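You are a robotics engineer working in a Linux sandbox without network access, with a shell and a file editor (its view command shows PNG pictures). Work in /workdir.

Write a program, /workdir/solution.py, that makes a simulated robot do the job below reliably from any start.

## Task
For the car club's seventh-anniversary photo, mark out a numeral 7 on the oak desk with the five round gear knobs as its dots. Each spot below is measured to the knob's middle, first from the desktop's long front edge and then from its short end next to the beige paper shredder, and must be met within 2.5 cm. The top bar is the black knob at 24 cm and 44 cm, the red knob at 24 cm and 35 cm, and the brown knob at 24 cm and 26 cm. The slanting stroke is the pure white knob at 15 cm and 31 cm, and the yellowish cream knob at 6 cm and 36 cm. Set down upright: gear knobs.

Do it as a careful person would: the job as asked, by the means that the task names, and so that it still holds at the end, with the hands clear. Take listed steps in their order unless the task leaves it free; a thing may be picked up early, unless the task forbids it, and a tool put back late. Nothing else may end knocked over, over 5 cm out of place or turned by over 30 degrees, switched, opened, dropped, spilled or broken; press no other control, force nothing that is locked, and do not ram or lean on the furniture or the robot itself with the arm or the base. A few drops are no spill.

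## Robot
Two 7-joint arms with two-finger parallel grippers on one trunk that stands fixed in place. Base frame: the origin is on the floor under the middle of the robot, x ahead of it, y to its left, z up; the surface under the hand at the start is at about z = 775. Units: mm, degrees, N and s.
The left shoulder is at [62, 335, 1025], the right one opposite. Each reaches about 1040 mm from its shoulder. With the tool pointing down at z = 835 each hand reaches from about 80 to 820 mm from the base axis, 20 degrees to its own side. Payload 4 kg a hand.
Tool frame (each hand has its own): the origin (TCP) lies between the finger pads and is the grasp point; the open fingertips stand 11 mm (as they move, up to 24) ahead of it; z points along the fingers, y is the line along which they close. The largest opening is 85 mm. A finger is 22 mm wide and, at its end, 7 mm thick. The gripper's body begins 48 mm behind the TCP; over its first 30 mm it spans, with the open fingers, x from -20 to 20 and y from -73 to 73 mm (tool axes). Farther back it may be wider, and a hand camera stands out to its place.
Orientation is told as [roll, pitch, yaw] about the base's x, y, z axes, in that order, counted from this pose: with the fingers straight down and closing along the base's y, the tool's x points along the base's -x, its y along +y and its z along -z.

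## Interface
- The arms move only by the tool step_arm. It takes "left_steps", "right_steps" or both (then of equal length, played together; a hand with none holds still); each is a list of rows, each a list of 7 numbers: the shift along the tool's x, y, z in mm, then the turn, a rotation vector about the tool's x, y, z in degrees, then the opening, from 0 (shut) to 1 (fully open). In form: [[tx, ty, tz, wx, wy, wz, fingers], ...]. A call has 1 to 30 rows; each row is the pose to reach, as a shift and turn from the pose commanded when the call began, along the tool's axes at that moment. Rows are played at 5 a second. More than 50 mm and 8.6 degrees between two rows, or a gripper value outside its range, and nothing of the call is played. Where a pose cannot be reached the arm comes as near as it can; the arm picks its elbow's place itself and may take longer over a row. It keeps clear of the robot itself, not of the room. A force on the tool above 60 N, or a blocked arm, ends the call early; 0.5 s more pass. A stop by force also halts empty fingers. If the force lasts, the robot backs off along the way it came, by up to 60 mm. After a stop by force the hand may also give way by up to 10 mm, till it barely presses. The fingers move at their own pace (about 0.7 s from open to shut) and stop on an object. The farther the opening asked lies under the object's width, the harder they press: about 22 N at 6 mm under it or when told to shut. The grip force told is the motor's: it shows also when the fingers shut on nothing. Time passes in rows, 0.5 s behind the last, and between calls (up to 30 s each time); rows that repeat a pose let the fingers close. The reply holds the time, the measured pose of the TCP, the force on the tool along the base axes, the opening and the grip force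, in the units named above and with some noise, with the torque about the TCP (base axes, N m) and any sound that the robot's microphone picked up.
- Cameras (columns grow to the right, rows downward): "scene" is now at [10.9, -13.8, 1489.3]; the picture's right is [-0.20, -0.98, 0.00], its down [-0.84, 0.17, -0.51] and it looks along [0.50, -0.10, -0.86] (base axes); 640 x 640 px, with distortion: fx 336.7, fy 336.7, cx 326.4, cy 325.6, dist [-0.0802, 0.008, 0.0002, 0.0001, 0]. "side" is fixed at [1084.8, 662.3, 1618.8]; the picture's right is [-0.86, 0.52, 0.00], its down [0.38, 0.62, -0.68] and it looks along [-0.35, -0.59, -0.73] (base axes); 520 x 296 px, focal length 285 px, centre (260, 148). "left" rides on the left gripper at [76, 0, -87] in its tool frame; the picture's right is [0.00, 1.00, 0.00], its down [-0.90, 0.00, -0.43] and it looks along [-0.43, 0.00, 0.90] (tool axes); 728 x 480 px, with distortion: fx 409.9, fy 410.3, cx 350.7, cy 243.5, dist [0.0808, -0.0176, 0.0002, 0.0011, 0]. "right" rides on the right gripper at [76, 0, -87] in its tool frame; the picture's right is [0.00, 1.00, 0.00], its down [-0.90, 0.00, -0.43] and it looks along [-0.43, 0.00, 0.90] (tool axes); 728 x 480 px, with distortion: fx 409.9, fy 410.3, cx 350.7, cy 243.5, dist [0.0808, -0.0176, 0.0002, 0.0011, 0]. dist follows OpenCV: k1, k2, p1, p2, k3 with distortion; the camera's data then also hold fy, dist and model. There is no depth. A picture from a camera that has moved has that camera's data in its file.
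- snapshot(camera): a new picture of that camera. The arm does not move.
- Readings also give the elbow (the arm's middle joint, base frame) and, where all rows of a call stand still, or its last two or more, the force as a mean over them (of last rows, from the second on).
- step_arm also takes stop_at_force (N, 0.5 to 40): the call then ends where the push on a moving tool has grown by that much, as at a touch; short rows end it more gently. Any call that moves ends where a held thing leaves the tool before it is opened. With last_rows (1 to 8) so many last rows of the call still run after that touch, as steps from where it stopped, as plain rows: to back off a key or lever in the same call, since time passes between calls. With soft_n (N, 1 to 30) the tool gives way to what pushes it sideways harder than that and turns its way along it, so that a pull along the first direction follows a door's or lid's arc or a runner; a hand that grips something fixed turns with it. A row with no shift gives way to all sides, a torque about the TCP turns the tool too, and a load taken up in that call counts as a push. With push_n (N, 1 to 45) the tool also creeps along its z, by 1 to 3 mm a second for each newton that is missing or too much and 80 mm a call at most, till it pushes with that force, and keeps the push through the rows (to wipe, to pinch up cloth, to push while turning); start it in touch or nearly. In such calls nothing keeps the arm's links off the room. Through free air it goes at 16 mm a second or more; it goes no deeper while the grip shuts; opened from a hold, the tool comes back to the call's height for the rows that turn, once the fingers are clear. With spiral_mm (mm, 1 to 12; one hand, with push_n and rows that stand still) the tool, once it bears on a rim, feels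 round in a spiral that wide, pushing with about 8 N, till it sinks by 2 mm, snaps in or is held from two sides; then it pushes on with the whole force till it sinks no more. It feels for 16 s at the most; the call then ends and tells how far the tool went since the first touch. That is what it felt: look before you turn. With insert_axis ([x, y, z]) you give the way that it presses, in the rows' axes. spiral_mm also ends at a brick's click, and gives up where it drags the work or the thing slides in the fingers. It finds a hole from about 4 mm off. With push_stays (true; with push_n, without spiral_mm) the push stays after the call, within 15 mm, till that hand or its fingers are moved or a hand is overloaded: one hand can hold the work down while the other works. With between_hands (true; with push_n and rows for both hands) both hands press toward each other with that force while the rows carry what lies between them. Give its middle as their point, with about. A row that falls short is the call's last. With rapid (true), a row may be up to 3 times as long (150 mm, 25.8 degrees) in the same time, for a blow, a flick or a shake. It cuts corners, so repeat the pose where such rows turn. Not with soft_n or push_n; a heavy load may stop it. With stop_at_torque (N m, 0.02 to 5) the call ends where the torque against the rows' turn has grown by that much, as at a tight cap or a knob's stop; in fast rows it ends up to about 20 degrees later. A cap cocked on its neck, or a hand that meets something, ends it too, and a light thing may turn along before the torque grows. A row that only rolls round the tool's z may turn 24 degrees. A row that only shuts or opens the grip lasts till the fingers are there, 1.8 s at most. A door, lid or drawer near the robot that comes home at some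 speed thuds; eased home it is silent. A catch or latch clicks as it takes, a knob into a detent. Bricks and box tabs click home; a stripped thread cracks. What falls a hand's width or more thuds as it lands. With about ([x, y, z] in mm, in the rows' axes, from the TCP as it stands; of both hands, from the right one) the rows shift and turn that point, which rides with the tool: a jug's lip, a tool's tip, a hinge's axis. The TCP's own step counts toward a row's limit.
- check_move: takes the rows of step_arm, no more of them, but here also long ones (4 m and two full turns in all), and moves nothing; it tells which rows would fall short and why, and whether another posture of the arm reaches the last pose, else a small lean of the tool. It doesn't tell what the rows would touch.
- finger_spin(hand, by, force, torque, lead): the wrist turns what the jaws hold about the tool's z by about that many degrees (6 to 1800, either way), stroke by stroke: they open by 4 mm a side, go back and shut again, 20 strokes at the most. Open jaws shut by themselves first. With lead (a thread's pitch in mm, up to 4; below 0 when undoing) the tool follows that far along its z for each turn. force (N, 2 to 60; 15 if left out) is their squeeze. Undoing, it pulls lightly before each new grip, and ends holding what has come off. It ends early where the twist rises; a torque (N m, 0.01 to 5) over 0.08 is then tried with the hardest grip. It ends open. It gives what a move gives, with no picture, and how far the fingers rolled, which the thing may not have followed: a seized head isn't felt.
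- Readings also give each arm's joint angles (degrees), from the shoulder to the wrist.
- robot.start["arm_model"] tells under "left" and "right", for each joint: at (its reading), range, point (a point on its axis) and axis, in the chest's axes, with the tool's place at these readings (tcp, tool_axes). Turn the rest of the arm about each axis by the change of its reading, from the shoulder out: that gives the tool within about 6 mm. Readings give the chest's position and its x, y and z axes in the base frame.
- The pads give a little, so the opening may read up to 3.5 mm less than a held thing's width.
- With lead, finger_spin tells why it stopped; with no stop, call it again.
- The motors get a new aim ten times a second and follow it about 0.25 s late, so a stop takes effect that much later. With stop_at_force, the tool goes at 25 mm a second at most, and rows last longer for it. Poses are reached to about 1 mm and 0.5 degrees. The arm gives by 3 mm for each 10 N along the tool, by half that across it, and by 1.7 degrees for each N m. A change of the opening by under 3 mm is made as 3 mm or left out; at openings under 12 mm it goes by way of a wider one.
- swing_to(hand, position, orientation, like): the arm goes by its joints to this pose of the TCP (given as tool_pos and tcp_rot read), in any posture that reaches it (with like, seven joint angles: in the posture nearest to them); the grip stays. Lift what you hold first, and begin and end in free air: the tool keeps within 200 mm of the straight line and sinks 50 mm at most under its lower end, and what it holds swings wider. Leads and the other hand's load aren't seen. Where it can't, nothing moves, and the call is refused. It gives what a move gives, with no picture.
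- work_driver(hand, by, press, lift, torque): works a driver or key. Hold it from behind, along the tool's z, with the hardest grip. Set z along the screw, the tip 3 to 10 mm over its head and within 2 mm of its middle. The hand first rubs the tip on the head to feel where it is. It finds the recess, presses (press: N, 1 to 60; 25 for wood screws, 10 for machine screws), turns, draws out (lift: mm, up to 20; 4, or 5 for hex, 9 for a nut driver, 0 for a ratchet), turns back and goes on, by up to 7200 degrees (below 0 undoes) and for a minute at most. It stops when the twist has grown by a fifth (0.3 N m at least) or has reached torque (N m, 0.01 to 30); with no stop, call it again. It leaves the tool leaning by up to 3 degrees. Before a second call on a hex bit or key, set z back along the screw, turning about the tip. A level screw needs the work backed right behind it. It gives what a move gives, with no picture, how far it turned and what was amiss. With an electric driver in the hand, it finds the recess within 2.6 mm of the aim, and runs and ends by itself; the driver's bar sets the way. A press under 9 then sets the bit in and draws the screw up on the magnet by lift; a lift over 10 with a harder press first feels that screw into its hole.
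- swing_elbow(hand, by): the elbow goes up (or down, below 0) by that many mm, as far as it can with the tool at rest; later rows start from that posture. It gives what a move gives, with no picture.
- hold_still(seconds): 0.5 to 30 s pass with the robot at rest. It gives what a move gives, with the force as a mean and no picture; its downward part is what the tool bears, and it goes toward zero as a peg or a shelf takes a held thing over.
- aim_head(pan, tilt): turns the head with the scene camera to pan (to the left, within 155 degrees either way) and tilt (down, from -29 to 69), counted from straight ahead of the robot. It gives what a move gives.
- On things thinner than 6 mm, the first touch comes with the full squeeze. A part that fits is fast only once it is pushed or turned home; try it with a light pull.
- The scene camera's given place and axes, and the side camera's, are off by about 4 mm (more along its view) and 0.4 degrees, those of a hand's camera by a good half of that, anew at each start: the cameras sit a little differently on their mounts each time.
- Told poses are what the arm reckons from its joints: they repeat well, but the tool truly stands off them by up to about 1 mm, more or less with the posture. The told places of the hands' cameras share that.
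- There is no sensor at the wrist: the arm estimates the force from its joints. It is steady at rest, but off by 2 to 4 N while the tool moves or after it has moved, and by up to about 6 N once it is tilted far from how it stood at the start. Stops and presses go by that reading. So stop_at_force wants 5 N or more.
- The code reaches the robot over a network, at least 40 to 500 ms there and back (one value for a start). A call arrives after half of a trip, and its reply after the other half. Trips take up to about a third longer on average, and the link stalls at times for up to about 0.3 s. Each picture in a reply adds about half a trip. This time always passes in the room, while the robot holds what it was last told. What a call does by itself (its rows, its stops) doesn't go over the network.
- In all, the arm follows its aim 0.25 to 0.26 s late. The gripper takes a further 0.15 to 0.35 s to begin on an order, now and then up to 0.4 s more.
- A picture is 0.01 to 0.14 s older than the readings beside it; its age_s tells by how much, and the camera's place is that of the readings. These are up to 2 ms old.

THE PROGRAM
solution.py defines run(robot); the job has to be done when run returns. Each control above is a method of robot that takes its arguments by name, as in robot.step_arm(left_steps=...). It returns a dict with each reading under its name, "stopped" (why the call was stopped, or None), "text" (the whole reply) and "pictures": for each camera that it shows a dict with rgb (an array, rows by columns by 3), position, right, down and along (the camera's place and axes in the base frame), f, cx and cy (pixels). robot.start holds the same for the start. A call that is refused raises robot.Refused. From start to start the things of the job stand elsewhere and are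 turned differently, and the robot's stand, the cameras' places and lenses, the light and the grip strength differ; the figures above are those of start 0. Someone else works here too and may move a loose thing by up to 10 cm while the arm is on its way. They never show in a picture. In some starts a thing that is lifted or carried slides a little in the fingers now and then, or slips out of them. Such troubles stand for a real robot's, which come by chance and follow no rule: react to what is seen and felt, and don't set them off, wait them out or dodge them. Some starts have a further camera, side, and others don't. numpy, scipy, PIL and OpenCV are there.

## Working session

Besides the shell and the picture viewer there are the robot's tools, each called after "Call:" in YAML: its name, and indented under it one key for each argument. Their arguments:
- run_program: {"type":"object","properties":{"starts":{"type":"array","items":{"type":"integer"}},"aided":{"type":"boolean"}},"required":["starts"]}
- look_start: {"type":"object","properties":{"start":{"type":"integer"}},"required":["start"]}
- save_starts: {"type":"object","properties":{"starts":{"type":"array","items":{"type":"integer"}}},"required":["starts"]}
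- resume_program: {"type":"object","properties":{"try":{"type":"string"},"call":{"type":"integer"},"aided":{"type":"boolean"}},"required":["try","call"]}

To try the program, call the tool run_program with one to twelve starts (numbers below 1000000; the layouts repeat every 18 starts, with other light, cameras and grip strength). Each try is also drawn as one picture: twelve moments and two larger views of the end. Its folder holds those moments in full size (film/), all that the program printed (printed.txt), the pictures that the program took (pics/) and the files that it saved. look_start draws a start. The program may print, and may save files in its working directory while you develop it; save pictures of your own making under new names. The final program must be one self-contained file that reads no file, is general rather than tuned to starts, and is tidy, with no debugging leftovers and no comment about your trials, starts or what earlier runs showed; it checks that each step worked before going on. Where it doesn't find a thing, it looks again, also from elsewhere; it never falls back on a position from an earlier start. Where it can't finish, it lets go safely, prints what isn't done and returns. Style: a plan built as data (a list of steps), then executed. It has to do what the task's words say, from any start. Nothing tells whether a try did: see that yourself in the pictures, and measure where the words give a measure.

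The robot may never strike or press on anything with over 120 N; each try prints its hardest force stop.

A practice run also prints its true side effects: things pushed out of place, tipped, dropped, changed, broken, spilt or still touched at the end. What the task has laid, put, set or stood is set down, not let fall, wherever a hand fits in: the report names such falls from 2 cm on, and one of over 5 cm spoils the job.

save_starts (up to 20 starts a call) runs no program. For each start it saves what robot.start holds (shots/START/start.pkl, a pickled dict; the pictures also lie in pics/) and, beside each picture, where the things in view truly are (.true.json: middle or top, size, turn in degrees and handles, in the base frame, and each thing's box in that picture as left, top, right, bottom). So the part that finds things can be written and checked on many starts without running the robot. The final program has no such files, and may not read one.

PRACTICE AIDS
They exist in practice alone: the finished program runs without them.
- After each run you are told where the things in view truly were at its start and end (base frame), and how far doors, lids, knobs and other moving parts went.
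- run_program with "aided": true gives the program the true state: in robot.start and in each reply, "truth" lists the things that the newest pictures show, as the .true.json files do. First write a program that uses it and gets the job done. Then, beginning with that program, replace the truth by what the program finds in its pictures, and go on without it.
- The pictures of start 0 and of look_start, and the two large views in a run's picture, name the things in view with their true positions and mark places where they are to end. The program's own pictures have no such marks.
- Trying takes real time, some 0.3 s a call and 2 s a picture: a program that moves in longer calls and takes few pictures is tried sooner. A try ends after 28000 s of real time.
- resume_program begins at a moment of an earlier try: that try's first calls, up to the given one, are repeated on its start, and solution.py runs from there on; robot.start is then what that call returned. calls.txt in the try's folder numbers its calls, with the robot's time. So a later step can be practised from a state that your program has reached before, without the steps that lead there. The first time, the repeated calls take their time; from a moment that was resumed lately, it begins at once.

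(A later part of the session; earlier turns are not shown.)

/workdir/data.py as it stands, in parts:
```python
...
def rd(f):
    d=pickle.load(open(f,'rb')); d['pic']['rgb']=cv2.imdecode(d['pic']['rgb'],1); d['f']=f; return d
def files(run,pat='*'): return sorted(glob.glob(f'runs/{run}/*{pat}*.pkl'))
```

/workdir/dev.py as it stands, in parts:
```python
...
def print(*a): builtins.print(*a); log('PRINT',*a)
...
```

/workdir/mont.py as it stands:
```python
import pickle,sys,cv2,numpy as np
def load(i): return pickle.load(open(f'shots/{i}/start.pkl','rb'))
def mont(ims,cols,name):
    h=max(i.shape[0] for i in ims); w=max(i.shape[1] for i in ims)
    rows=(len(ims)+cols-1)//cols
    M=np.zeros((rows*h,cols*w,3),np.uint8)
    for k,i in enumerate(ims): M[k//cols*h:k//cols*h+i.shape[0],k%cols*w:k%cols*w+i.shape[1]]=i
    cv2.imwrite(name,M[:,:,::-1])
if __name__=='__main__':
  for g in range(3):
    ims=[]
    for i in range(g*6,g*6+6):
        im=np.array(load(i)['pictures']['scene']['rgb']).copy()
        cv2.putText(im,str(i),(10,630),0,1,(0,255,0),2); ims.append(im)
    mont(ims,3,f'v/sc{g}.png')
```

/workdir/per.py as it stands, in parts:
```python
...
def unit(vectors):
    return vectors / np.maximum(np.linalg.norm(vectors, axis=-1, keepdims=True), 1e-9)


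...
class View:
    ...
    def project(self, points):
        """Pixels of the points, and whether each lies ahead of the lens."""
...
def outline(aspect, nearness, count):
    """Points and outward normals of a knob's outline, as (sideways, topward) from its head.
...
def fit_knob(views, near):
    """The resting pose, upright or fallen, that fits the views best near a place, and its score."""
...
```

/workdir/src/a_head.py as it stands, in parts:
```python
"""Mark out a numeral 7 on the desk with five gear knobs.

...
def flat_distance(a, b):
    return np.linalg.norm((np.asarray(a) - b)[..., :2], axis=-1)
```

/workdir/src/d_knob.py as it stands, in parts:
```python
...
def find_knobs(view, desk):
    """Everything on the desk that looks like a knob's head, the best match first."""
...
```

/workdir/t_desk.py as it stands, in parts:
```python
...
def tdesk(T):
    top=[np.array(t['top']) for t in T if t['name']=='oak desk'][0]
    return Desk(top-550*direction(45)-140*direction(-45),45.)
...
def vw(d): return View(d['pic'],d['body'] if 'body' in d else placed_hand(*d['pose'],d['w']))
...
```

```bash
cd /workdir && ls runs runs/006_start5 | head -100; cut -c1-200 runs/006_start5/log.txt
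```

```text
runs:
002_start0
003_start1
003_start12
003_start15
003_start2
003_start3
003_start4
003_start5
003_start6
004_start1
004_start12
004_start15
004_start3
004_start4
004_start5
006_start12
006_start5

runs/006_start5:
000_scene.pkl
001_left.pkl
002_left.pkl
003_scene.pkl
004_left.pkl
005_left.pkl
006_left.pkl
007_left.pkl
008_left.pkl
009_left.pkl
010_left.pkl
011_left.pkl
012_left.pkl
013_scene.pkl
014_left.pkl
015_left.pkl
016_left.pkl
017_scene.pkl
018_left.pkl
019_left.pkl
020_left.pkl
021_left.pkl
022_left.pkl
023_left.pkl
024_left.pkl
025_left.pkl
026_left.pkl
027_left.pkl
028_left.pkl
029_left.pkl
030_left.pkl
031_scene.pkl
032_left.pkl
033_left.pkl
034_left.pkl
035_left.pkl
036_left.pkl
037_left.pkl
038_left.pkl
039_left.pkl
040_left.pkl
041_left.pkl
042_left.pkl
043_left.pkl
044_left.pkl
045_left.pkl
046_left.pkl
047_left.pkl
048_left.pkl
049_left.pkl
050_left.pkl
051_left.pkl
052_left.pkl
053_left.pkl
054_left.pkl
055_left.pkl
056_left.pkl
057_left.pkl
058_left.pkl
059_scene.pkl
calls.txt
film
film.png
log.txt
pics
printed.txt
solution.py
   mv t 3.2 [446.1, 111.3, 1061.2] F [0.2, -0.8, 0.1] w 85.3 0.0 J [8, 22, -32, 80, 12, 81, 140] 
   mv t 9.8 [430.1, 400.1, 1080.0] F [0.5, -1.0, 0.1] w 85.3 0.1 J [-7, 9, 5, 90, -1, 81, 2] 
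   mv t 11.0 [430.2, 400.9, 1079.8] F [-0.1, -0.7, -0.4] w 85.3 0.1 J [-6, 9, 5, 90, -1, 80, 2] 
   mv t 12.2 [430.2, 400.9, 1079.7] F [-0.1, -0.7, -0.5] w 85.3 0.0 J [-6, 9, 5, 90, -1, 80, 2] 
  pic 0 scene
   mv t 18.2 [404.1, -31.7, 1014.0] F [-1.0, -0.3, 0.3] w 85.3 0.1 J [27, 14, -23, 104, 9, 39, -7] 
  pic 1 left
   mv t 20.8 [251.2, -215.7, 1012.3] F [-1.0, -1.1, -1.6] w 85.3 0.1 J [51, 25, -28, 90, 19, 44, -14] 
  pic 2 left
DESK [ 178.9 -248.9  775. ] 45.0
   mv t 26.3 [430.4, 400.5, 1079.8] F [-0.8, -0.2, 0.4] w 85.3 0.1 J [-1, 9, 12, 91, -2, 80, 3] 
  pic 3 scene
   mv t 30.6 [683.6, 58.1, 993.1] F [-1.0, -0.5, 1.2] w 85.3 0.1 J [22, 36, -3, 70, 2, 48, -1] 
  pic 4 left
   mv t 32.8 [683.7, 200.2, 994.0] F [-0.1, -1.0, -0.4] w 85.3 0.0 J [11, 31, -1, 80, 0, 44, 1] 
  pic 5 left
   mv t 37.1 [336.0, -201.9, 991.3] F [-1.4, 0.2, -0.9] w 85.3 0.0 J [53, 27, -14, 88, 11, 41, -8] 
  pic 6 left
   mv t 40.8 [674.0, 47.8, 898.1] F [0.1, -0.2, -0.3] w 85.3 0.0 J [22, 41, -4, 80, 4, 34, -3] 
  pic 7 left
   mv t 43.1 [675.5, 168.2, 898.1] F [-0.7, 0.2, -1.2] w 85.3 0.0 J [6, 38, -10, 88, 2, 30, 11] 
  pic 8 left
   mv t 45.8 [580.9, -29.8, 898.0] F [-1.9, 0.7, -0.2] w 85.3 0.0 J [38, 36, 2, 90, 6, 30, -16] 
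  pic 9 left
INSPECT black [168. 572.] tilt 0 foot -155 err [-2.2, -1.1, 0.0] tilt 0
TRANSFER [166. 571.] [-25.  25.   0.] -> [239. 440.] [-36.  25.   0.] w 44 z 809.0 809.0
   mv t 48.1 [700.8, 37.3, 860.9] F [0.1, 0.9, 0.9] w 61.2 0.1 J [22, 47, -4, 76, 4, 32, -2] 
  pic 10 left
 drift [-0.5  1.5  0. ] err [-2.7, 0.4, 0.0] tilt 0
   mv t 51.3 [700.4, 38.4, 808.3] F [-0.2, -0.5, 0.5] w 61.2 0.1 J [23, 52, -3, 78, 4, 26, -3] 
   mv t 53.4 [700.5, 38.4, 808.7] F [-0.3, -0.2, 0.3] w 43.2 21.5 J [23, 52, -3, 78, 4, 26, -2] 
   mv t 55.8 [686.2, -26.2, 838.1] F [-0.2, 0.6, -0.7] w 34.9 0.1 J [28, 51, -3, 72, 5, 32, -4] ['stopped in row 9 (left hand): the held thing left the tool; the commanded pose is now the measured one
PRINT black knob: it slipped out of the fingers; looking again
   mv t 57.2 [685.8, -26.2, 880.2] F [0.4, -0.5, 1.4] w 34.9 0.0 J [28, 48, -4, 70, 5, 37, -4] 
   mv t 58.4 [660.5, -11.6, 899.5] F [0.7, 0.9, 1.1] w 34.9 0.0 J [27, 43, -4, 76, 5, 36, -3] 
  pic 11 left
   mv t 60.6 [660.8, -10.7, 1022.8] F [-2.0, 0.2, -1.7] w 34.9 0.1 J [27, 37, -5, 64, 4, 54, -1] 
  pic 12 left
   mv t 64.9 [431.7, 400.2, 1079.7] F [-2.4, -0.8, 0.7] w 34.9 0.1 J [-2, 9, 10, 90, -2, 81, 3] 
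  pic 13 scene
   mv t 69.2 [647.3, 28.7, 1023.0] F [-1.6, -1.4, 2.5] w 34.9 0.0 J [23, 32, -6, 72, 4, 51, -2] 
  pic 14 left
   mv t 71.6 [640.5, 22.1, 889.6] F [-1.1, -0.5, 0.6] w 34.9 0.1 J [25, 40, -5, 84, 6, 31, -4] 
  pic 15 left
   mv t 73.8 [641.8, 21.1, 1023.7] F [0.0, 1.0, -0.4] w 34.9 0.0 J [24, 32, -6, 72, 4, 50, -3] 
  pic 16 left
   mv t 78.0 [432.6, 401.2, 1080.2] F [-0.2, -0.6, 0.0] w 34.9 0.1 J [-3, 9, 9, 90, -1, 81, 3] 
  pic 17 scene
   mv t 82.2 [647.6, 28.6, 1023.3] F [-1.1, 1.1, 0.8] w 34.9 0.0 J [23, 32, -7, 72, 5, 51, -3] 
  pic 18 left
   mv t 86.4 [979.5, 341.1, 990.0] F [-0.5, -0.4, -1.1] w 34.9 0.1 J [-1, 62, 0, 32, 0, 36, 0] 
  pic 19 left
   mv t 89.6 [830.3, 129.6, 1019.4] F [1.2, 0.6, 1.1] w 34.9 0.0 J [14, 50, -2, 42, 2, 57, 0] 
  pic 20 left
   mv t 94.8 [371.2, -287.7, 1024.1] F [0.1, -0.8, -0.7] w 34.9 0.1 J [56, 38, -14, 64, 11, 55, -7] 
  pic 21 left
   mv t 97.5 [523.2, -132.8, 1023.2] F [-1.6, -0.3, -0.1] w 34.9 0.0 J [39, 32, -10, 73, 7, 50, -4] 
  pic 22 left
   mv t 100.5 [599.8, 23.6, 890.6] F [-0.7, 0.1, 0.6] w 34.9 0.1 J [26, 36, -5, 93, 6, 27, -4] 
  pic 23 left
   mv t 102.7 [611.3, 144.1, 890.5] F [-1.1, 0.3, 1.3] w 34.9 0.1 J [6, 33, -14, 100, 4, 24, 11] 
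  pic 24 left
   mv t 105.3 [501.9, -47.2, 890.4] F [-2.0, 0.1, 0.1] w 34.9 0.0 J [46, 32, 4, 101, 8, 23, -20] 
  pic 25 left
INSPECT black [167. 527.] tilt 71 foot 38 err [1.0, -0.7, 0.1] tilt 68
TRANSFER [167. 526.] [12. 15.  0.] -> [169. 400.] [-39.  15.   0.] w 44 z 806.0 806.0
   mv t 108.5 [668.3, 6.0, 857.7] F [-1.5, -1.1, 1.0] w 60.8 0.0 J [39, 54, 15, 59, -2, 57, -42] 
  pic 26 left
 drift [-1.5  1.   0. ] err [-0.5, 0.3, 0.1] tilt 68
   mv t 111.7 [667.3, 5.6, 806.5] F [-0.8, -0.6, 1.4] w 60.8 0.0 J [40, 57, 16, 62, -4, 51, -42] 
   mv t 114.0 [667.6, 6.0, 806.9] F [-1.3, -0.5, 1.8] w 43.2 21.1 J [39, 57, 16, 62, -4, 51, -42] 
   mv t 116.8 [581.3, -86.2, 836.1] F [-1.0, -0.7, -1.0] w 43.2 21.4 J [37, 49, -3, 72, 3, 44, -2] 
   mv t 120.0 [581.2, -86.0, 807.5] F [0.4, 0.1, 0.6] w 43.2 21.0 J [37, 52, -3, 73, 4, 40, -2] ["stopped in row 12 (left hand): the force on the tool changed by as much as was asked; the commanded po
 setdown 1.2 True
   mv t 121.6 [581.2, -86.0, 807.5] F [0.4, 0.0, 0.2] w 61.2 0.1 J [37, 52, -3, 73, 4, 40, -2] 
   mv t 123.4 [581.4, -86.0, 880.3] F [-0.8, 0.5, 0.6] w 61.2 0.0 J [37, 46, -3, 70, 3, 49, -2] 
   mv t 124.8 [557.6, -66.7, 889.6] F [-0.8, -1.4, 1.0] w 61.2 0.0 J [36, 37, -3, 90, 4, 28, -2] 
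  pic 27 left
   mv t 126.9 [560.3, -67.9, 1023.2] F [-1.3, 1.3, -0.7] w 61.2 0.1 J [35, 30, -5, 77, 3, 49, -1] 
  pic 28 left
   mv t 129.3 [558.3, -68.8, 889.5] F [-1.3, 0.0, 0.0] w 61.2 0.1 J [36, 38, -3, 89, 4, 28, -3] 
  pic 29 left
   mv t 131.4 [560.9, -69.7, 1023.3] F [-1.7, -1.8, 0.8] w 61.2 0.0 J [35, 30, -5, 76, 3, 49, -2] 
  pic 30 left
   mv t 135.9 [429.1, 400.1, 1077.9] F [-1.6, 0.6, -0.3] w 61.2 0.0 J [2, 9, 16, 91, -3, 80, 4] 
  pic 31 scene
   mv t 140.5 [560.1, -61.0, 1023.2] F [-1.3, -2.5, 0.8] w 61.2 0.0 J [35, 29, -5, 77, 3, 49, -2] 
  pic 32 left
   mv t 142.8 [516.6, -67.9, 890.3] F [-1.9, -2.2, 0.2] w 61.2 0.0 J [38, 34, -4, 96, 5, 25, -4] 
  pic 33 left
   mv t 145.1 [551.9, 47.8, 890.9] F [1.1, -0.1, 0.5] w 61.2 0.1 J [17, 31, -14, 103, 3, 22, 12] 
  pic 34 left
   mv t 147.7 [406.2, -117.0, 889.4] F [0.0, -0.5, 1.9] w 61.2 0.1 J [59, 30, 6, 104, 8, 22, -20] 
  pic 35 left
INSPECT black [171. 398.] tilt 71 foot -3 err [0.3, -2.3, 0.1] tilt 68
TRANSFER [169. 398.] [-42.  44.   0.] -> [166. 397.] [-39.  27. 180.] w 44 z 803.0 810.0
   mv t 150.2 [580.0, -86.8, 855.5] F [-3.0, -1.0, 0.3] w 61.2 0.1 J [36, 42, -2, 105, 13, -11, -8] 
  pic 36 left
 drift [-1.  0.  0.] err [-0.7, -2.3, 0.1] tilt 68
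   mv t 153.4 [579.0, -88.6, 803.1] F [-0.5, -0.3, 1.0] w 61.2 0.0 J [38, 48, 0, 106, 11, -17, -8] 
   mv t 155.7 [579.1, -88.6, 803.3] F [-0.5, -0.5, 1.1] w 43.2 21.5 J [38, 48, 0, 106, 11, -17, -8] 
   mv t 162.3 [577.2, -85.3, 840.2] F [-1.1, -1.1, -0.6] w 43.2 20.7 J [16, 50, -39, 91, 66, 29, 101] 
   mv t 164.2 [576.6, -84.7, 840.0] F [-0.6, 0.2, 0.1] w 43.2 21.4 J [14, 53, -46, 88, 67, 36, 130] 
   mv t 167.2 [577.1, -85.4, 809.2] F [-0.9, 0.4, 3.0] w 43.2 21.1 J [15, 55, -43, 88, 70, 33, 128] 
 setdown -1.0 True
   mv t 168.8 [577.1, -85.4, 807.1] F [-0.9, 0.0, -0.1] w 61.2 0.1 J [15, 56, -42, 89, 70, 33, 127] 
   mv t 170.8 [576.5, -85.4, 915.0] F [-1.0, -0.3, 0.0] w 61.2 0.0 J [11, 49, -52, 83, 58, 46, 140] 
   mv t 177.0 [557.7, -70.4, 900.1] F [-0.4, 0.1, 0.6] w 61.2 0.1 J [31, 38, -12, 88, 14, 31, -11] 
  pic 37 left
   mv t 179.2 [588.5, 47.3, 899.4] F [-1.1, -0.9, 0.8] w 61.2 0.0 J [13, 34, -19, 96, 12, 26, 4] 
  pic 38 left
   mv t 181.8 [450.0, -123.9, 900.2] F [-1.2, 0.3, -0.5] w 61.2 0.1 J [49, 33, -4, 96, 16, 28, -26] 
  pic 39 left
INSPECT black [171. 396.] tilt 0 foot -141 err [-2.3, -1.3, 0.0] tilt 0
TRANSFER [170. 395.] [-39.  25.   0.] -> [239. 440.] [-36.  25.   0.] w 44 z 809.0 809.0
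   mv t 184.2 [578.2, -89.5, 861.0] F [0.7, -0.1, 0.4] w 61.2 0.1 J [33, 44, -10, 84, 14, 28, -11] 
  pic 40 left
 drift [-1.5  0.5  0. ] err [-3.8, -0.8, 0.0] tilt 0
   mv t 187.4 [577.5, -89.4, 809.0] F [-1.7, -0.5, 0.9] w 61.2 0.1 J [34, 48, -8, 87, 15, 21, -12] 
   mv t 189.7 [577.7, -89.3, 809.4] F [-1.9, -0.3, 1.3] w 43.2 21.3 J [34, 48, -8, 87, 15, 21, -12] 
   mv t 194.3 [656.1, -106.9, 839.8] F [-2.1, 0.7, 3.0] w 35.3 3.5 J [30, 54, -12, 67, 15, 36, -9] ['stopped in row 21 (left hand): the held thing left the tool; the commanded pose is now the measured
PRINT black knob: it slipped out of the fingers; looking again
   mv t 196.4 [656.2, -106.5, 880.3] F [-0.5, -0.2, 1.6] w 36.4 0.0 J [30, 51, -12, 64, 14, 41, -9] 
   mv t 197.6 [631.4, -88.9, 899.1] F [0.3, 0.5, 0.0] w 36.4 0.0 J [29, 46, -13, 72, 14, 39, -8] 
  pic 41 left
   mv t 199.9 [656.6, 29.1, 899.8] F [-0.1, -1.3, -0.6] w 36.4 0.0 J [15, 42, -17, 81, 12, 34, 3] 
  pic 42 left
   mv t 202.5 [526.2, -147.6, 899.0] F [-1.1, -0.1, 0.8] w 36.4 0.1 J [44, 41, -6, 82, 16, 34, -23] 
  pic 43 left
INSPECT black [241. 442.] tilt 0 foot -144 err [-1.3, -1.5, 0.0] tilt 0
   mv t 205.4 [591.1, 94.3, 899.5] F [-2.3, -0.5, 0.3] w 36.4 0.1 J [17, 31, -10, 100, 12, 24, -9] 
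  pic 44 left
INSPECT red [ 75. 541.] tilt 0 foot -155 err [-0.4, -1.5, 0.0] tilt 0
TRANSFER [ 74. 541.] [-25.  25.   0.] -> [239. 350.] [-43.  25.   0.] w 44 z 809.0 809.0
   mv t 207.0 [613.9, 81.4, 861.2] F [0.1, -0.8, 0.0] w 61.2 0.0 J [19, 37, -8, 98, 12, 21, -10] 
  pic 45 left
 drift [-0.5  0.5  0. ] err [-0.9, -1.0, 0.0] tilt 0
   mv t 210.3 [612.6, 81.6, 808.6] F [-1.0, -1.2, 1.8] w 61.2 0.0 J [21, 42, -5, 100, 13, 13, -11] 
   mv t 212.6 [612.7, 81.6, 809.0] F [-1.3, -0.9, 4.4] w 43.6 23.4 J [21, 42, -5, 100, 13, 13, -11] 
   mv t 218.4 [594.9, -170.9, 838.9] F [-2.3, 1.0, 3.1] w 37.1 18.5 J [37, 53, -12, 68, 16, 35, -10] 
PRINT red knob: it slipped out of the fingers; looking again
   mv t 219.6 [595.6, -169.9, 879.4] F [-0.4, 0.9, 0.1] w 35.3 0.0 J [36, 50, -13, 66, 15, 40, -9] ['stopped in row 4 (left hand): the held thing left the tool; the commanded pose is now the measured 
   mv t 220.6 [595.3, -169.9, 880.4] F [-0.3, 0.5, 0.0] w 34.9 0.2 J [37, 50, -13, 66, 15, 40, -9] 
   mv t 221.8 [572.9, -150.4, 898.6] F [-1.1, -0.2, 1.4] w 34.9 0.0 J [36, 45, -13, 73, 15, 38, -10] 
  pic 46 left
   mv t 224.0 [612.2, -35.8, 899.2] F [-0.5, 0.7, -0.6] w 34.9 0.0 J [21, 41, -18, 82, 13, 34, 2] 
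  pic 47 left
   mv t 226.6 [460.5, -195.1, 898.6] F [-0.8, 0.3, -0.1] w 34.9 0.0 J [51, 40, -7, 83, 17, 34, -23] 
  pic 48 left
INSPECT red [236. 347.] tilt 0 foot -136 err [-0.5, -1.5, 0.0] tilt 0
   mv t 230.5 [760.8, 113.6, 899.2] F [-1.0, -0.1, 0.4] w 34.9 0.0 J [13, 49, -8, 65, 8, 42, -4] 
  pic 49 left
INSPECT brown [181. 681.] tilt 0 foot -162 err [-2.0, -0.3, 0.0] tilt 0
TRANSFER [180. 681.] [-18.  25.   0.] -> [239. 260.] [-50.  25.   0.] w 44 z 809.0 809.0
   mv t 232.2 [788.3, 104.6, 860.4] F [0.4, -1.3, -0.7] w 60.8 0.1 J [14, 55, -7, 59, 9, 42, -4] 
  pic 50 left
 drift [-2.5 -0.5  0. ] err [-4.5, -0.8, 0.0] tilt 0
   mv t 235.4 [785.1, 104.9, 808.7] F [0.0, 0.1, 0.2] w 60.8 0.1 J [14, 58, -7, 62, 9, 35, -5] 
   mv t 237.1 [785.2, 104.7, 809.1] F [-0.1, 0.8, -0.4] w 43.2 20.5 J [14, 58, -6, 62, 9, 35, -6] 
   mv t 243.7 [501.5, -173.5, 839.0] F [-2.6, 0.2, -0.9] w 43.2 21.3 J [45, 46, -8, 85, 15, 26, -15] 
   mv t 245.5 [531.0, -234.0, 837.9] F [0.8, 0.9, -1.1] w 43.2 21.3 J [45, 53, -11, 68, 15, 35, -9] 
   mv t 248.5 [531.8, -234.3, 809.2] F [-1.1, -0.3, 3.6] w 43.2 21.0 J [45, 56, -11, 69, 15, 31, -9] 
 setdown 0.5 True
   mv t 250.1 [531.7, -234.2, 806.5] F [-1.6, -0.5, 0.3] w 61.2 0.1 J [45, 56, -10, 69, 15, 31, -9] 
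   mv t 251.7 [531.0, -234.3, 880.3] F [-1.1, -0.2, 0.3] w 61.2 0.1 J [44, 50, -12, 66, 14, 40, -8] 
   mv t 252.9 [513.2, -211.3, 899.0] F [-0.9, 1.1, -1.8] w 61.2 0.1 J [44, 46, -12, 72, 14, 38, -9] 
  pic 51 left
INSPECT brown [245. 258.] tilt 0 foot -129 err [-0.9, -1.6, 0.0] tilt 0
   mv t 256.9 [677.1, 190.4, 898.0] F [-0.1, 0.8, 0.2] w 61.2 0.1 J [8, 36, -6, 90, 6, 28, -4] 
  pic 52 left
INSPECT white [ 68. 679.] tilt 0 foot -167 err [-0.0, -1.0, 0.0] tilt 0
TRANSFER [ 68. 679.] [-13.   0.   0.] -> [150. 310.] [-47.   0.   0.] w 44 z 809.0 809.0
   mv t 259.3 [706.8, 183.2, 861.1] F [-1.8, 0.6, 0.9] w 61.2 0.0 J [11, 58, -5, 46, 5, 76, -2] 
  pic 53 left
 drift [ 0.5 -0.5  0. ] err [0.5, -1.5, 0.0] tilt 0
   mv t 262.6 [707.3, 182.9, 809.2] F [-0.3, -1.0, 0.8] w 61.2 0.1 J [11, 61, -5, 49, 5, 70, -2] 
   mv t 264.9 [707.3, 183.0, 809.5] F [-1.0, -1.0, 1.5] w 43.6 23.2 J [11, 62, -5, 48, 5, 70, -2] 
   mv t 271.5 [507.3, -127.2, 838.9] F [-1.7, -0.3, 0.7] w 43.6 23.4 J [41, 56, -12, 55, 10, 69, -5] 
   mv t 272.5 [504.1, -135.2, 838.6] F [0.5, -0.9, 1.5] w 43.6 23.7 J [42, 57, -12, 55, 11, 69, -6] 
   mv t 275.5 [504.5, -136.2, 811.3] F [-0.5, 2.0, 6.1] w 43.2 22.9 J [42, 59, -12, 56, 11, 67, -5] 
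 setdown 2.3 True
   mv t 277.6 [504.5, -136.2, 811.3] F [0.4, 0.8, 0.5] w 61.2 0.1 J [42, 59, -12, 55, 11, 67, -5] 
   mv t 279.2 [504.2, -135.4, 875.6] F [-1.2, -0.4, 0.2] w 61.2 0.0 J [42, 55, -12, 51, 10, 75, -5] 
   mv t 281.0 [483.5, -113.8, 898.7] F [-0.1, -0.9, 0.8] w 61.2 0.1 J [36, 35, -16, 94, 21, 28, -17] 
  pic 54 left
INSPECT white [150. 307.] tilt 0 foot -133 err [-0.0, -1.1, 0.0] tilt 0
   mv t 283.6 [333.4, -206.1, 900.0] F [-0.9, 0.1, 0.8] w 61.2 0.0 J [51, 34, -18, 96, 23, 28, -19] 
  pic 55 left
INSPECT cream [110. 126.] tilt 0 foot -117 err [-1.1, -1.1, 0.0] tilt 0
TRANSFER [110. 126.] [-63.   0.   0.] -> [ 60. 360.] [-42.   0.   0.] w 44 z 809.0 809.0
   mv t 285.9 [345.7, -237.2, 860.9] F [0.1, 1.3, 0.2] w 61.2 0.1 J [60, 54, -7, 56, 6, 71, -3] 
  pic 56 left
 drift [ 0. -1.  0.] err [-1.1, -2.1, 0.0] tilt 0
   mv t 289.2 [346.5, -238.3, 808.3] F [-0.9, -0.1, 0.1] w 61.2 0.1 J [60, 57, -7, 58, 7, 65, -3] 
   mv t 291.7 [346.5, -238.3, 808.6] F [-0.9, -0.1, 0.0] w 43.6 23.5 J [60, 57, -7, 58, 7, 65, -3] 
   mv t 296.9 [474.9, -36.7, 839.3] F [-1.0, -2.2, 0.9] w 43.6 23.0 J [40, 44, -3, 80, 3, 56, -2] 
   mv t 300.1 [475.3, -36.8, 809.0] F [-2.1, 1.6, 3.0] w 43.6 23.7 J [39, 47, -4, 81, 3, 52, -2] 
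 setdown 0.0 True
   mv t 302.2 [475.3, -36.7, 809.0] F [-1.6, 1.3, -0.5] w 61.2 0.1 J [40, 47, -3, 81, 3, 52, -2] 
   mv t 303.8 [475.2, -36.8, 877.5] F [-0.8, -1.6, -0.3] w 61.2 0.0 J [39, 42, -4, 77, 3, 61, -2] 
   mv t 305.6 [453.7, -15.7, 899.8] F [-1.4, -0.8, 1.1] w 61.2 0.0 J [38, 25, -4, 112, 4, 18, -3] 
  pic 57 left
INSPECT cream [ 58. 359.] tilt 0 foot -138 err [-0.3, -1.3, 0.0] tilt 0
   mv t 308.1 [532.3, -118.7, 1023.4] F [-1.8, -0.2, -0.5] w 61.2 0.2 J [40, 32, -5, 73, 4, 51, -2] 
  pic 58 left
   mv t 312.6 [431.2, 400.8, 1078.1] F [-1.1, 0.0, 0.4] w 61.2 0.0 J [4, 9, 18, 91, -3, 80, 5] 
  pic 59 scene
   mv t 314.4 [431.2, 400.6, 1078.1] F [-1.0, 0.0, 0.4] w 61.2 0.1 J [4, 9, 18, 91, -3, 80, 4] 
   mv t 315.6 [431.4, 400.8, 1080.2] F [-1.1, 0.4, 0.3] w 61.2 0.0 J [4, 9, 18, 90, -3, 81, 4] 
PRINT Done: all five knobs stand on their spots.
```

View /workdir/runs/006_start5/film.png

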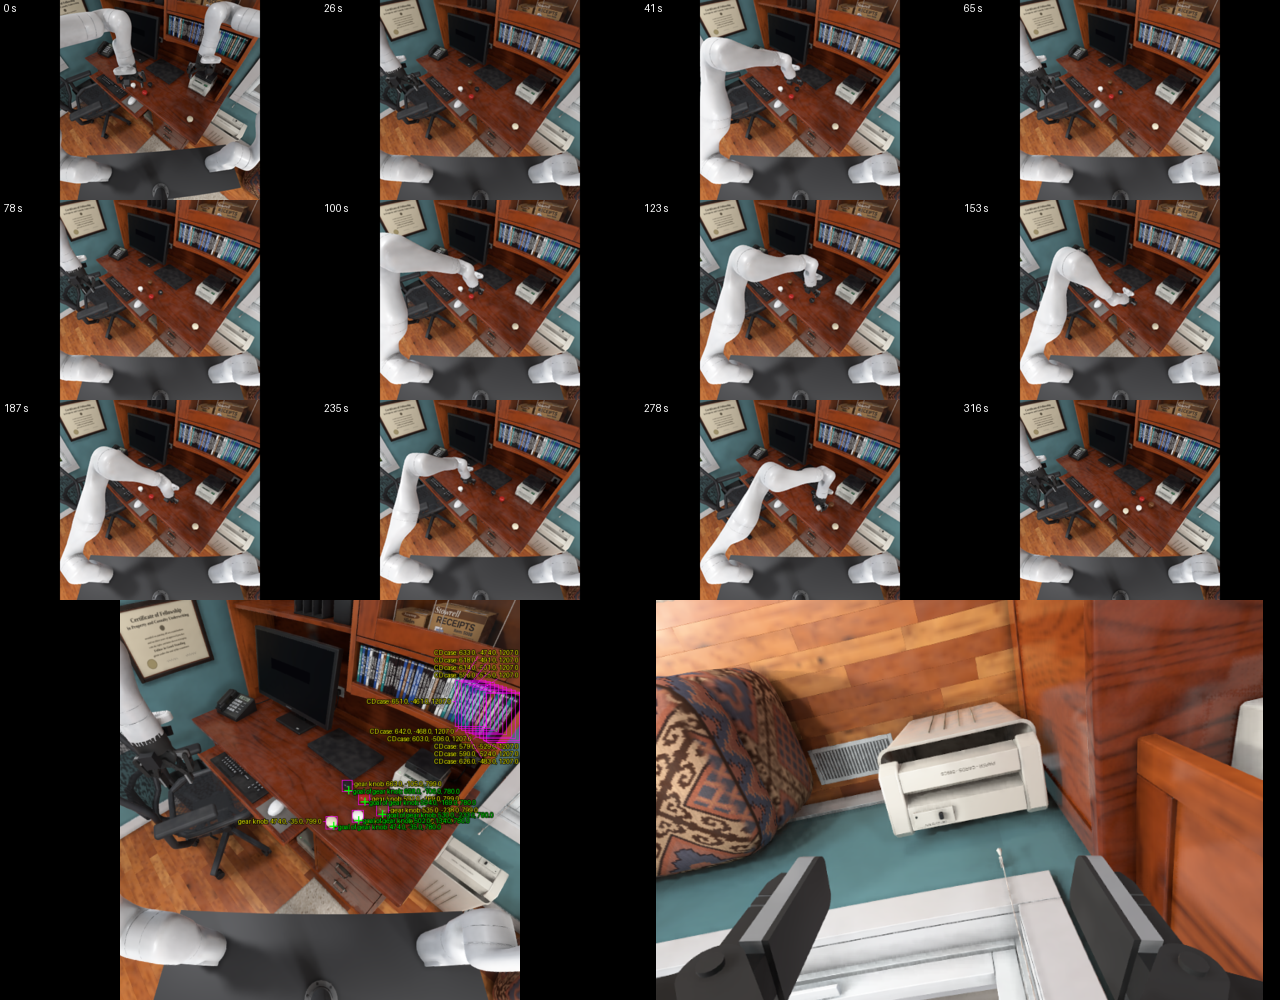

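```bash
cd /workdir && cat runs/006_start5/printed.txt; grep -v "   mv" runs/006_start12/log.txt | cut -c1-160 | tr '\n' '|' | sed 's/|  pic/ p/g' | tr '|' '\n'; cat data.py t_desk.py | head -60
```

```text
black knob: it slipped out of the fingers; looking again
black knob: it slipped out of the fingers; looking again
red knob: it slipped out of the fingers; looking again
Done: all five knobs stand on their spots.
  pic 0 scene p 1 left p 2 left
DESK [ 284.9 -209.7  775. ] 44.9 p 3 scene p 4 left p 5 left p 6 left p 7 left p 8 left p 9 left
INSPECT black [156. 559.] tilt 0 foot -160 err [-2.1, 2.7, 0.0] tilt 0
TRANSFER [154. 559.] [-20.  25.   0.] -> [239. 440.] [-30.  25.   0.] w 44 z 809.0 809.0 p 10 left
 drift [-1.   1.5  0. ] err [-3.1, 4.2, 0.0] tilt 0
 setdown -0.4 True p 11 left p 12 left p 13 left
INSPECT black [242. 442.] tilt 0 foot -150 err [0.5, 1.9, 0.0] tilt 0 p 14 left p 15 left p 16 left p 17 left p 18 left
INSPECT red [ 57. 536.] tilt 0 foot -162 err [-1.1, 1.8, 0.0] tilt 0
TRANSFER [ 56. 536.] [-18.  25.   0.] -> [239. 350.] [-36.  25.   0.] w 44 z 809.0 809.0 p 19 left
 drift [-0.5  0.5  0. ] err [-1.6, 2.3, 0.0] tilt 0
 setdown -0.3 True p 20 left
INSPECT red [240. 350.] tilt 0 foot -144 err [-1.0, 1.8, 0.0] tilt 0 p 21 left p 22 left p 23 left
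INSPECT brown [182. 659.] tilt 0 foot -166 err [-1.9, 3.8, 0.0] tilt 0
TRANSFER [180. 658.] [-14.  30.   0.] -> [239. 260.] [-43.  30.   0.] w 44 z 809.0 809.0 p 24 left
 drift [-0.5  1.   0. ] err [-2.4, 4.8, 0.0] tilt 0
PRINT brown knob: it slipped out of the fingers; looking again p 25 left p 26 left p 27 left
INSPECT brown [181. 646.] tilt 0 foot -165 err [-2.4, 2.4, 0.0] tilt 0
TRANSFER [180. 646.] [-15.  30.   0.] -> [239. 260.] [-43.  30.   0.] w 44 z 809.0 809.0 p 28 left
 drift [-0.5  0.5  0. ] err [-2.9, 2.9, 0.0] tilt 0
PRINT brown knob: it slipped out of the fingers; looking again p 29 left p 30 left p 31 left
INSPECT brown [180. 646.] tilt 0 foot -165 err [-1.4, 2.4, 0.0] tilt 0
TRANSFER [179. 645.] [-15.  30.   0.] -> [239. 260.] [-43.  30.   0.] w 44 z 809.0 809.0 p 32 left
 drift [-1.   0.5  0. ] err [-2.4, 2.9, 0.0] tilt 0
 setdown 2.5 True p 33 left
INSPECT brown [242. 264.] tilt 0 foot -138 err [-0.0, 2.3, 0.0] tilt 0 p 34 left
INSPECT white [ 66. 678.] tilt 0 foot -171 err [-1.2, 1.4, 0.0] tilt 0
TRANSFER [ 66. 677.] [-9. 15.  0.] -> [149. 310.] [-38.  15.   0.] w 44 z 809.0 809.0 p 35 left
 drift [ 0.  -0.5  0. ] err [-1.2, 0.9, 0.0] tilt 0
PRINT white knob: it slipped out of the fingers; looking again p 36 left p 37 left p 38 left
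INSPECT white [142. 552.] tilt 0 foot -160 err [-0.8, 1.8, 0.0] tilt 0
TRANSFER [142. 551.] [-20.  15.   0.] -> [149. 310.] [-38.  15.   0.] w 44 z 809.0 809.0 p 39 left
 drift [0.5 0.  0. ] err [-0.3, 1.8, 0.0] tilt 0
 setdown 13.0 True p 40 left
INSPECT white [147. 311.] tilt 0 foot -142 err [0.1, 2.5, 0.0] tilt 0 p 41 left
INSPECT cream [109.  90.] tilt 0 foot -123 err [-0.0, 1.9, 0.0] tilt 0
TRANSFER [109.  90.] [-57.   0.   0.] -> [ 60. 360.] [-33.   0.   0.] w 44 z 809.0 809.0 p 42 left
 drift [ 0.5 -0.5  0. ] err [0.5, 1.4, 0.0] tilt 0
 setdown 0.2 True p 43 left
INSPECT cream [ 60. 362.] tilt 0 foot -148 err [-0.2, 1.9, 0.0] tilt 0 p 44 left p 45 scene
PRINT Done: all five knobs stand on their spots.
import pickle,glob,cv2,numpy as np
from mont import mont,load
def rd(f):
    d=pickle.load(open(f,'rb')); d['pic']['rgb']=cv2.imdecode(d['pic']['rgb'],1); d['f']=f; return d
def files(run,pat='*'): return sorted(glob.glob(f'runs/{run}/*{pat}*.pkl'))
from data import *; from per import *; import time,sys; from tr import truth
SH={'left':np.array([62,335,1025.]),'right':np.array([62,-335,1025.])}
def tdesk(T):
    top=[np.array(t['top']) for t in T if t['name']=='oak desk'][0]
    return Desk(top-550*direction(45)-140*direction(-45),45.)
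def body(s): return np.vstack([arm_spheres(s,h,SH[h]) for h in SH])
def vw(d): return View(d['pic'],d['body'] if 'body' in d else placed_hand(*d['pose'],d['w']))
if __name__=='__main__':
  ims=[]
  for i in range(18):
    s=load(i); D=tdesk(truth(i)); t=time.time(); v=View(s['pictures']['scene'],body(s)); d,sc=rough_desk(v)
    print(i,np.round(D.measure(d.corner)),d.heading,round(sc,2),round(time.time()-t,1),end=' | ')
    if i<1: ims.append((s['pictures']['scene']['rgb']*(v.layers[...,3:]*.5+.5)+(1-v.layers[...,3:])*[0,100,0]).astype('uint8')[:480])
  print()
  for i in (1,3,4,5,12,15):
    r=f'004_start{i}'; a=rd(files(r,'survey')[0]); D=tdesk(a['truth']); d,sc=rough_desk(vw(a)); t=time.time()
    e,se=exact_desk([vw(rd(f)) for f in files(r,'desk')],d)
    print(i,np.round(D.measure(d.corner)),d.heading,round(sc,2),'fine',np.round(D.measure(e.corner),1),round(e.heading,1),round(se,2),round(time.time()-t,1),np.round(D.measure(e.point(240,440)),1))
  for f in (files(r,'desk')[0],files(r,'held')[1],files(r,'after')[1]):
    a=rd(f); v=vw(a); ims.append((a['pic']['rgb']*(v.layers[...,3:]*.5+.5)+(1-v.layers[...,3:])*[0,100,0]).astype('uint8'))
  mont([cv2.resize(i,None,fx=.55,fy=.55) for i in ims],4,'v/h.png')
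```

```bash
cd /workdir && cat > t5.py <<'E'
from t_desk import *
ims=[]
for r,ns in (('006_start5',(11,12,14,15,16,18,22,23,27,29,32,33)),('006_start12',(14,15,16))):
  a=rd(files(r,'000')[0]); D=tdesk(a['truth'])
  for n in ns:
    d=rd(files(r,f'{n:03d}_')[0]); v=vw(d); S=find_knobs(v,D)
    K=[t for t in d['truth'] if t['name']=='gear knob']
    print(r,n,[(s.kind,round(s.score,2),int(min(flat_distance(t['centre'],s.head) for t in K))) for s in S[:7]])
    im=d['pic']['rgb'].copy()
    for s in S:
        p=v.project(s.head[None])[0][0]; cv2.putText(im,f'{s.kind[:3]}{s.score:.2f}',(int(p[0]),int(p[1])),0,.7,(0,255,0),2)
    cv2.putText(im,str(n),(10,30),0,1,(255,255,0),2); ims.append(cv2.resize(im,None,fx=.5,fy=.5))
mont(ims,4,'v/h.png')
E
python3 t5.py; sed -n '/TRANSFER \[180. 658/,/setdown 2.5/p' runs/006_start12/log.txt | cut -c1-170
```

```text
006_start5 11 [('black', 0.25, 149)]
006_start5 12 [('pale', 0.94, 1), ('brown', 0.81, 1), ('black', 0.35, 3), ('pale', 0.23, 318), ('black', 0.21, 151), ('black', 0.19, 148), ('black', 0.18, 204)]
006_start5 14 [('pale', 0.94, 0), ('brown', 0.87, 1), ('black', 0.48, 2), ('red', 0.34, 3), ('black', 0.2, 147), ('black', 0.19, 146)]
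006_start5 15 [('black', 0.46, 1), ('brown', 0.26, 2)]
006_start5 16 [('pale', 0.94, 0), ('brown', 0.86, 1), ('black', 0.45, 2), ('black', 0.22, 148), ('black', 0.21, 65)]
006_start5 18 [('pale', 0.94, 0), ('brown', 0.87, 1), ('black', 0.47, 2), ('red', 0.35, 3), ('black', 0.21, 147)]
006_start5 22 [('pale', 0.87, 1), ('red', 0.71, 2), ('black', 0.49, 8)]
006_start5 23 [('black', 0.54, 3)]
006_start5 27 [('black', 0.42, 2)]
006_start5 29 [('black', 0.41, 3)]
006_start5 32 [('pale', 0.48, 3), ('black', 0.41, 1), ('red', 0.32, 3), ('pale', 0.2, 42)]
006_start5 33 [('black', 0.4, 2)]
006_start12 14 [('pale', 0.95, 1), ('red', 0.39, 4)]
006_start12 15 [('pale', 0.97, 1), ('red', 0.86, 1), ('brown', 0.85, 2), ('black', 0.84, 1)]
006_start12 16 [('pale', 0.94, 1), ('red', 0.91, 2)]
TRANSFER [180. 658.] [-14.  30.   0.] -> [239. 260.] [-43.  30.   0.] w 44 z 809.0 809.0
   mv t 125.5 [879.2, 127.4, 860.0] F [1.4, -1.1, 0.9] w 60.8 0.1 J [13, 65, -2, 38, 2, 46, 0] 
  pic 24 left
 drift [-0.5  1.   0. ] err [-2.4, 4.8, 0.0] tilt 0
   mv t 129.1 [878.0, 127.7, 808.4] F [0.7, -0.9, 2.8] w 60.8 0.1 J [13, 68, -2, 41, 2, 40, 0] 
   mv t 131.5 [878.2, 127.7, 809.2] F [0.5, -1.4, 2.3] w 43.7 32.6 J [13, 68, -2, 41, 2, 40, 0] 
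   mv t 133.0 [854.1, 120.3, 840.6] F [0.7, -1.1, 3.0] w 32.5 0.3 J [14, 62, -2, 49, 2, 39, 0] ['stopped in row 5 (left hand): the held thing left the tool; the commanded
PRINT brown knob: it slipped out of the fingers; looking again
   mv t 134.5 [853.6, 119.9, 879.8] F [0.6, -1.4, 1.4] w 35.3 0.0 J [14, 60, -3, 46, 2, 44, 1] 
   mv t 135.7 [853.7, 120.0, 879.7] F [0.2, -0.8, 1.3] w 35.3 0.1 J [14, 60, -2, 46, 2, 44, 0] 
   mv t 137.0 [825.1, 128.4, 900.8] F [1.7, 0.4, 1.8] w 35.3 0.0 J [14, 57, -2, 46, 2, 52, 0] 
  pic 25 left
   mv t 139.5 [805.5, 247.6, 900.0] F [0.6, -1.4, 0.7] w 35.3 0.0 J [2, 51, -6, 59, 0, 45, 10] 
  pic 26 left
   mv t 142.4 [747.8, 35.6, 900.5] F [0.9, -0.6, 1.2] w 35.3 0.1 J [26, 51, 2, 60, 4, 45, -12] 
  pic 27 left
INSPECT brown [181. 646.] tilt 0 foot -165 err [-2.4, 2.4, 0.0] tilt 0
TRANSFER [180. 646.] [-15.  30.   0.] -> [239. 260.] [-43.  30.   0.] w 44 z 809.0 809.0
   mv t 145.2 [869.9, 118.6, 860.3] F [0.4, -0.9, 2.0] w 61.1 0.0 J [14, 64, -2, 40, 2, 45, 0] 
  pic 28 left
 drift [-0.5  0.5  0. ] err [-2.9, 2.9, 0.0] tilt 0
   mv t 148.8 [868.1, 119.0, 808.4] F [0.7, -0.5, 2.3] w 61.1 0.1 J [14, 67, -2, 44, 2, 39, 0] 
   mv t 151.2 [868.0, 119.0, 808.3] F [0.8, -0.8, 2.4] w 43.7 32.5 J [14, 67, -2, 44, 2, 39, 0] 
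   mv t 152.8 [849.4, 117.3, 839.4] F [0.6, -1.2, 1.3] w 35.3 0.0 J [14, 62, -2, 50, 2, 38, 0] ['stopped in row 5 (left hand): the held thing left the tool; the commanded
PRINT brown knob: it slipped out of the fingers; looking again
   mv t 154.3 [849.6, 117.2, 880.4] F [0.7, -0.6, 1.9] w 35.3 0.2 J [14, 59, -2, 48, 2, 43, 0] 
   mv t 155.7 [820.2, 125.8, 899.0] F [-0.6, -0.6, 1.7] w 35.3 0.0 J [14, 57, -2, 48, 2, 50, 0] 
  pic 29 left
   mv t 158.2 [801.1, 244.6, 899.2] F [-0.1, -0.8, 1.0] w 35.3 0.2 J [2, 51, -6, 60, 0, 45, 10] 
  pic 30 left
   mv t 161.1 [742.6, 33.1, 898.8] F [-0.2, -0.4, 2.2] w 35.3 0.1 J [26, 50, 2, 61, 4, 44, -12] 
  pic 31 left
INSPECT brown [180. 646.] tilt 0 foot -165 err [-1.4, 2.4, 0.0] tilt 0
TRANSFER [179. 645.] [-15.  30.   0.] -> [239. 260.] [-43.  30.   0.] w 44 z 809.0 809.0
   mv t 163.9 [868.9, 118.8, 860.5] F [1.8, -1.3, 1.7] w 61.1 0.0 J [14, 64, -2, 41, 2, 45, 0] 
  pic 32 left
 drift [-1.   0.5  0. ] err [-2.4, 2.9, 0.0] tilt 0
   mv t 167.5 [867.3, 118.5, 808.9] F [0.7, 0.3, 1.5] w 61.1 0.0 J [14, 67, -2, 44, 2, 39, 0] 
   mv t 169.7 [866.9, 118.9, 809.4] F [0.6, 0.2, 2.4] w 43.1 31.4 J [14, 67, -2, 44, 2, 39, 0] 
   mv t 176.6 [615.7, -164.0, 836.3] F [1.2, -0.5, 0.3] w 42.8 31.1 J [42, 52, -1, 73, 5, 25, -7] 
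   mv t 178.3 [637.9, -194.8, 839.0] F [-0.7, 0.1, 1.2] w 42.8 30.9 J [40, 56, -4, 62, 6, 31, -3] 
   mv t 181.8 [638.8, -195.7, 811.1] F [0.3, -1.1, 2.4] w 43.1 30.9 J [40, 59, -4, 64, 6, 28, -3] ["stopped in row 13 (left hand): the force on the tool changed by as muc
 setdown 2.5 True
```

View /workdir/v/h.png

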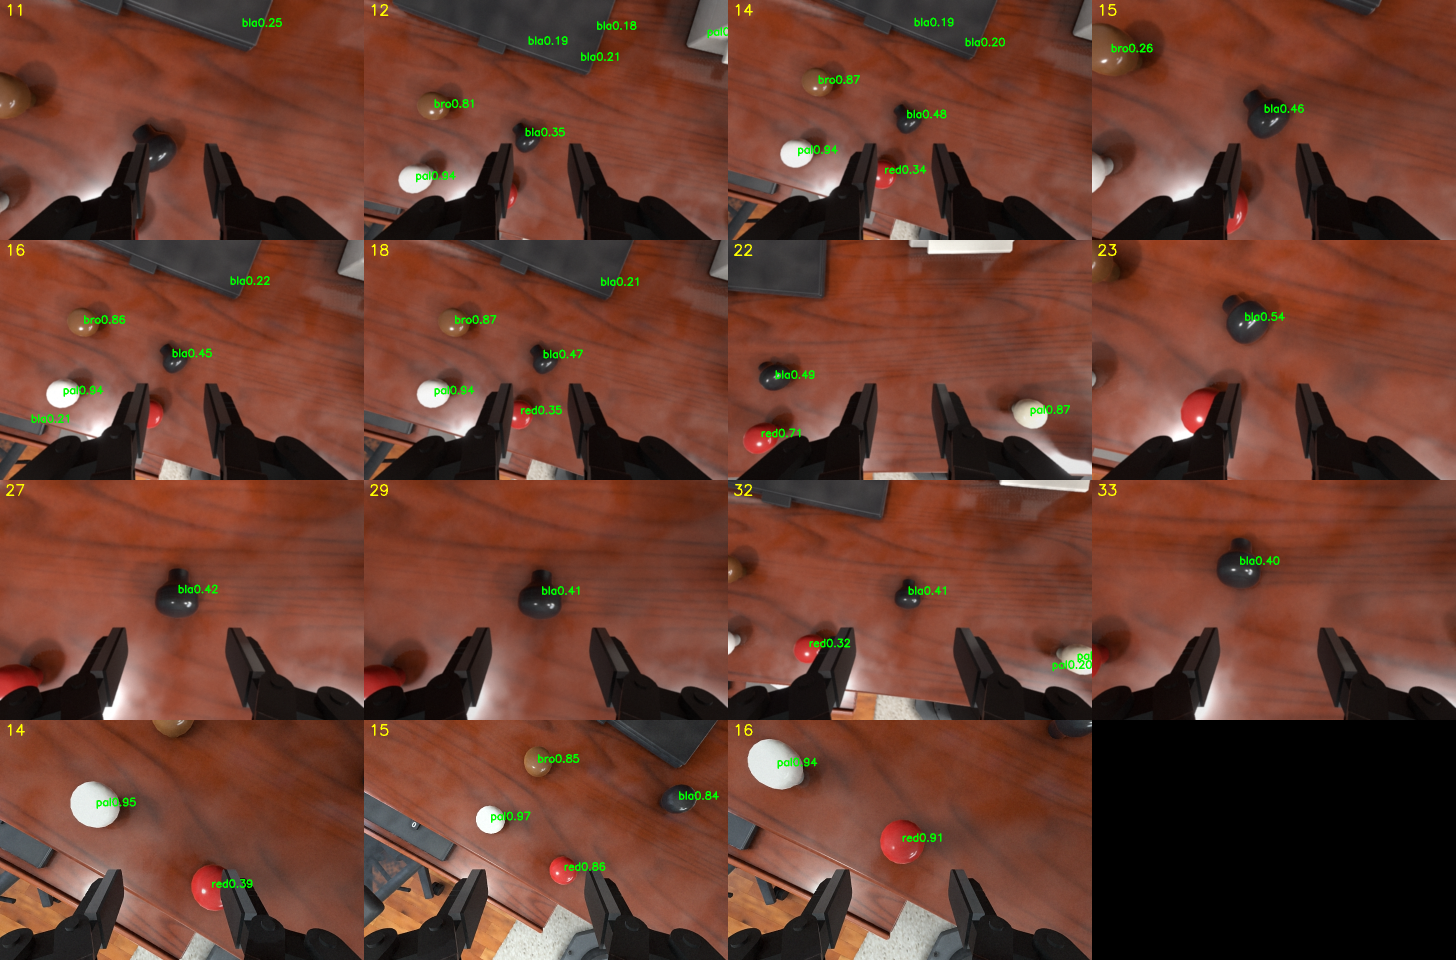

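```bash
cd /workdir && cat > t6.py <<'E'
from t_desk import *
import per
def overlay(d,v,k,txt=''):
    im=d['pic']['rgb']; c=v.project(k.head[None])[0][0]; R=int(40*v.focal[0]/np.linalg.norm(k.head-v.position)); Z=150/R
    M=np.array([[Z,0,150-Z*c[0]],[0,Z,150-Z*c[1]]]); o=cv2.warpAffine(im,M,(300,300),flags=cv2.INTER_CUBIC)
    o=(255*(o/255.)**.7).astype('uint8')
    toward=unit(v.position-k.head); near=int(min(round(1000/np.linalg.norm(v.position-k.head)),9)); asp=2*int(round(np.degrees(np.arccos(k.axis@toward))/2))
    s=unit(np.cross(k.axis+1e-5,toward)); pl=np.stack([s,np.cross(toward,s)]); rim=outline(asp,near,48)[0]@pl
    for p in v.project(k.head+rim)[0]: cv2.circle(o,tuple(int(x) for x in M@[*p,1]),1,(0,255,0),-1)
    cv2.putText(o,txt,(3,18),0,.55,(255,255,0),1); return o
if __name__=='__main__':
  ims=[]
  for r,ns in (('006_start5',(12,14,15,16,22,23,24,25,26,27,32,33,34,35,36)),):
    a=rd(files(r,'000')[0]); D=tdesk(a['truth'])
    for n in ns:
      d=rd(files(r,f'{n:03d}_')[0]); v=vw(d)
      K=[t for t in d['truth'] if t['name']=='gear knob' and t['tilt']>20][0]
      k,s=fit_knob([v],np.array(K['centre'],float)); 
      ims.append(overlay(d,v,k,f'{n} s{s:.2f} t{k.tilt:.0f}'))
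  print(K)
  mont(ims,5,'v/h.png')
E
python3 t6.py
```

```text
{'name': 'gear knob', 'centre': [586.0, -91.0, 794.0], 'size': [44.0, 44.0, 48.0], 'yaw': 114.0, 'tilt': 68, 'foot_top_z': [762.0, 826.0]}
```

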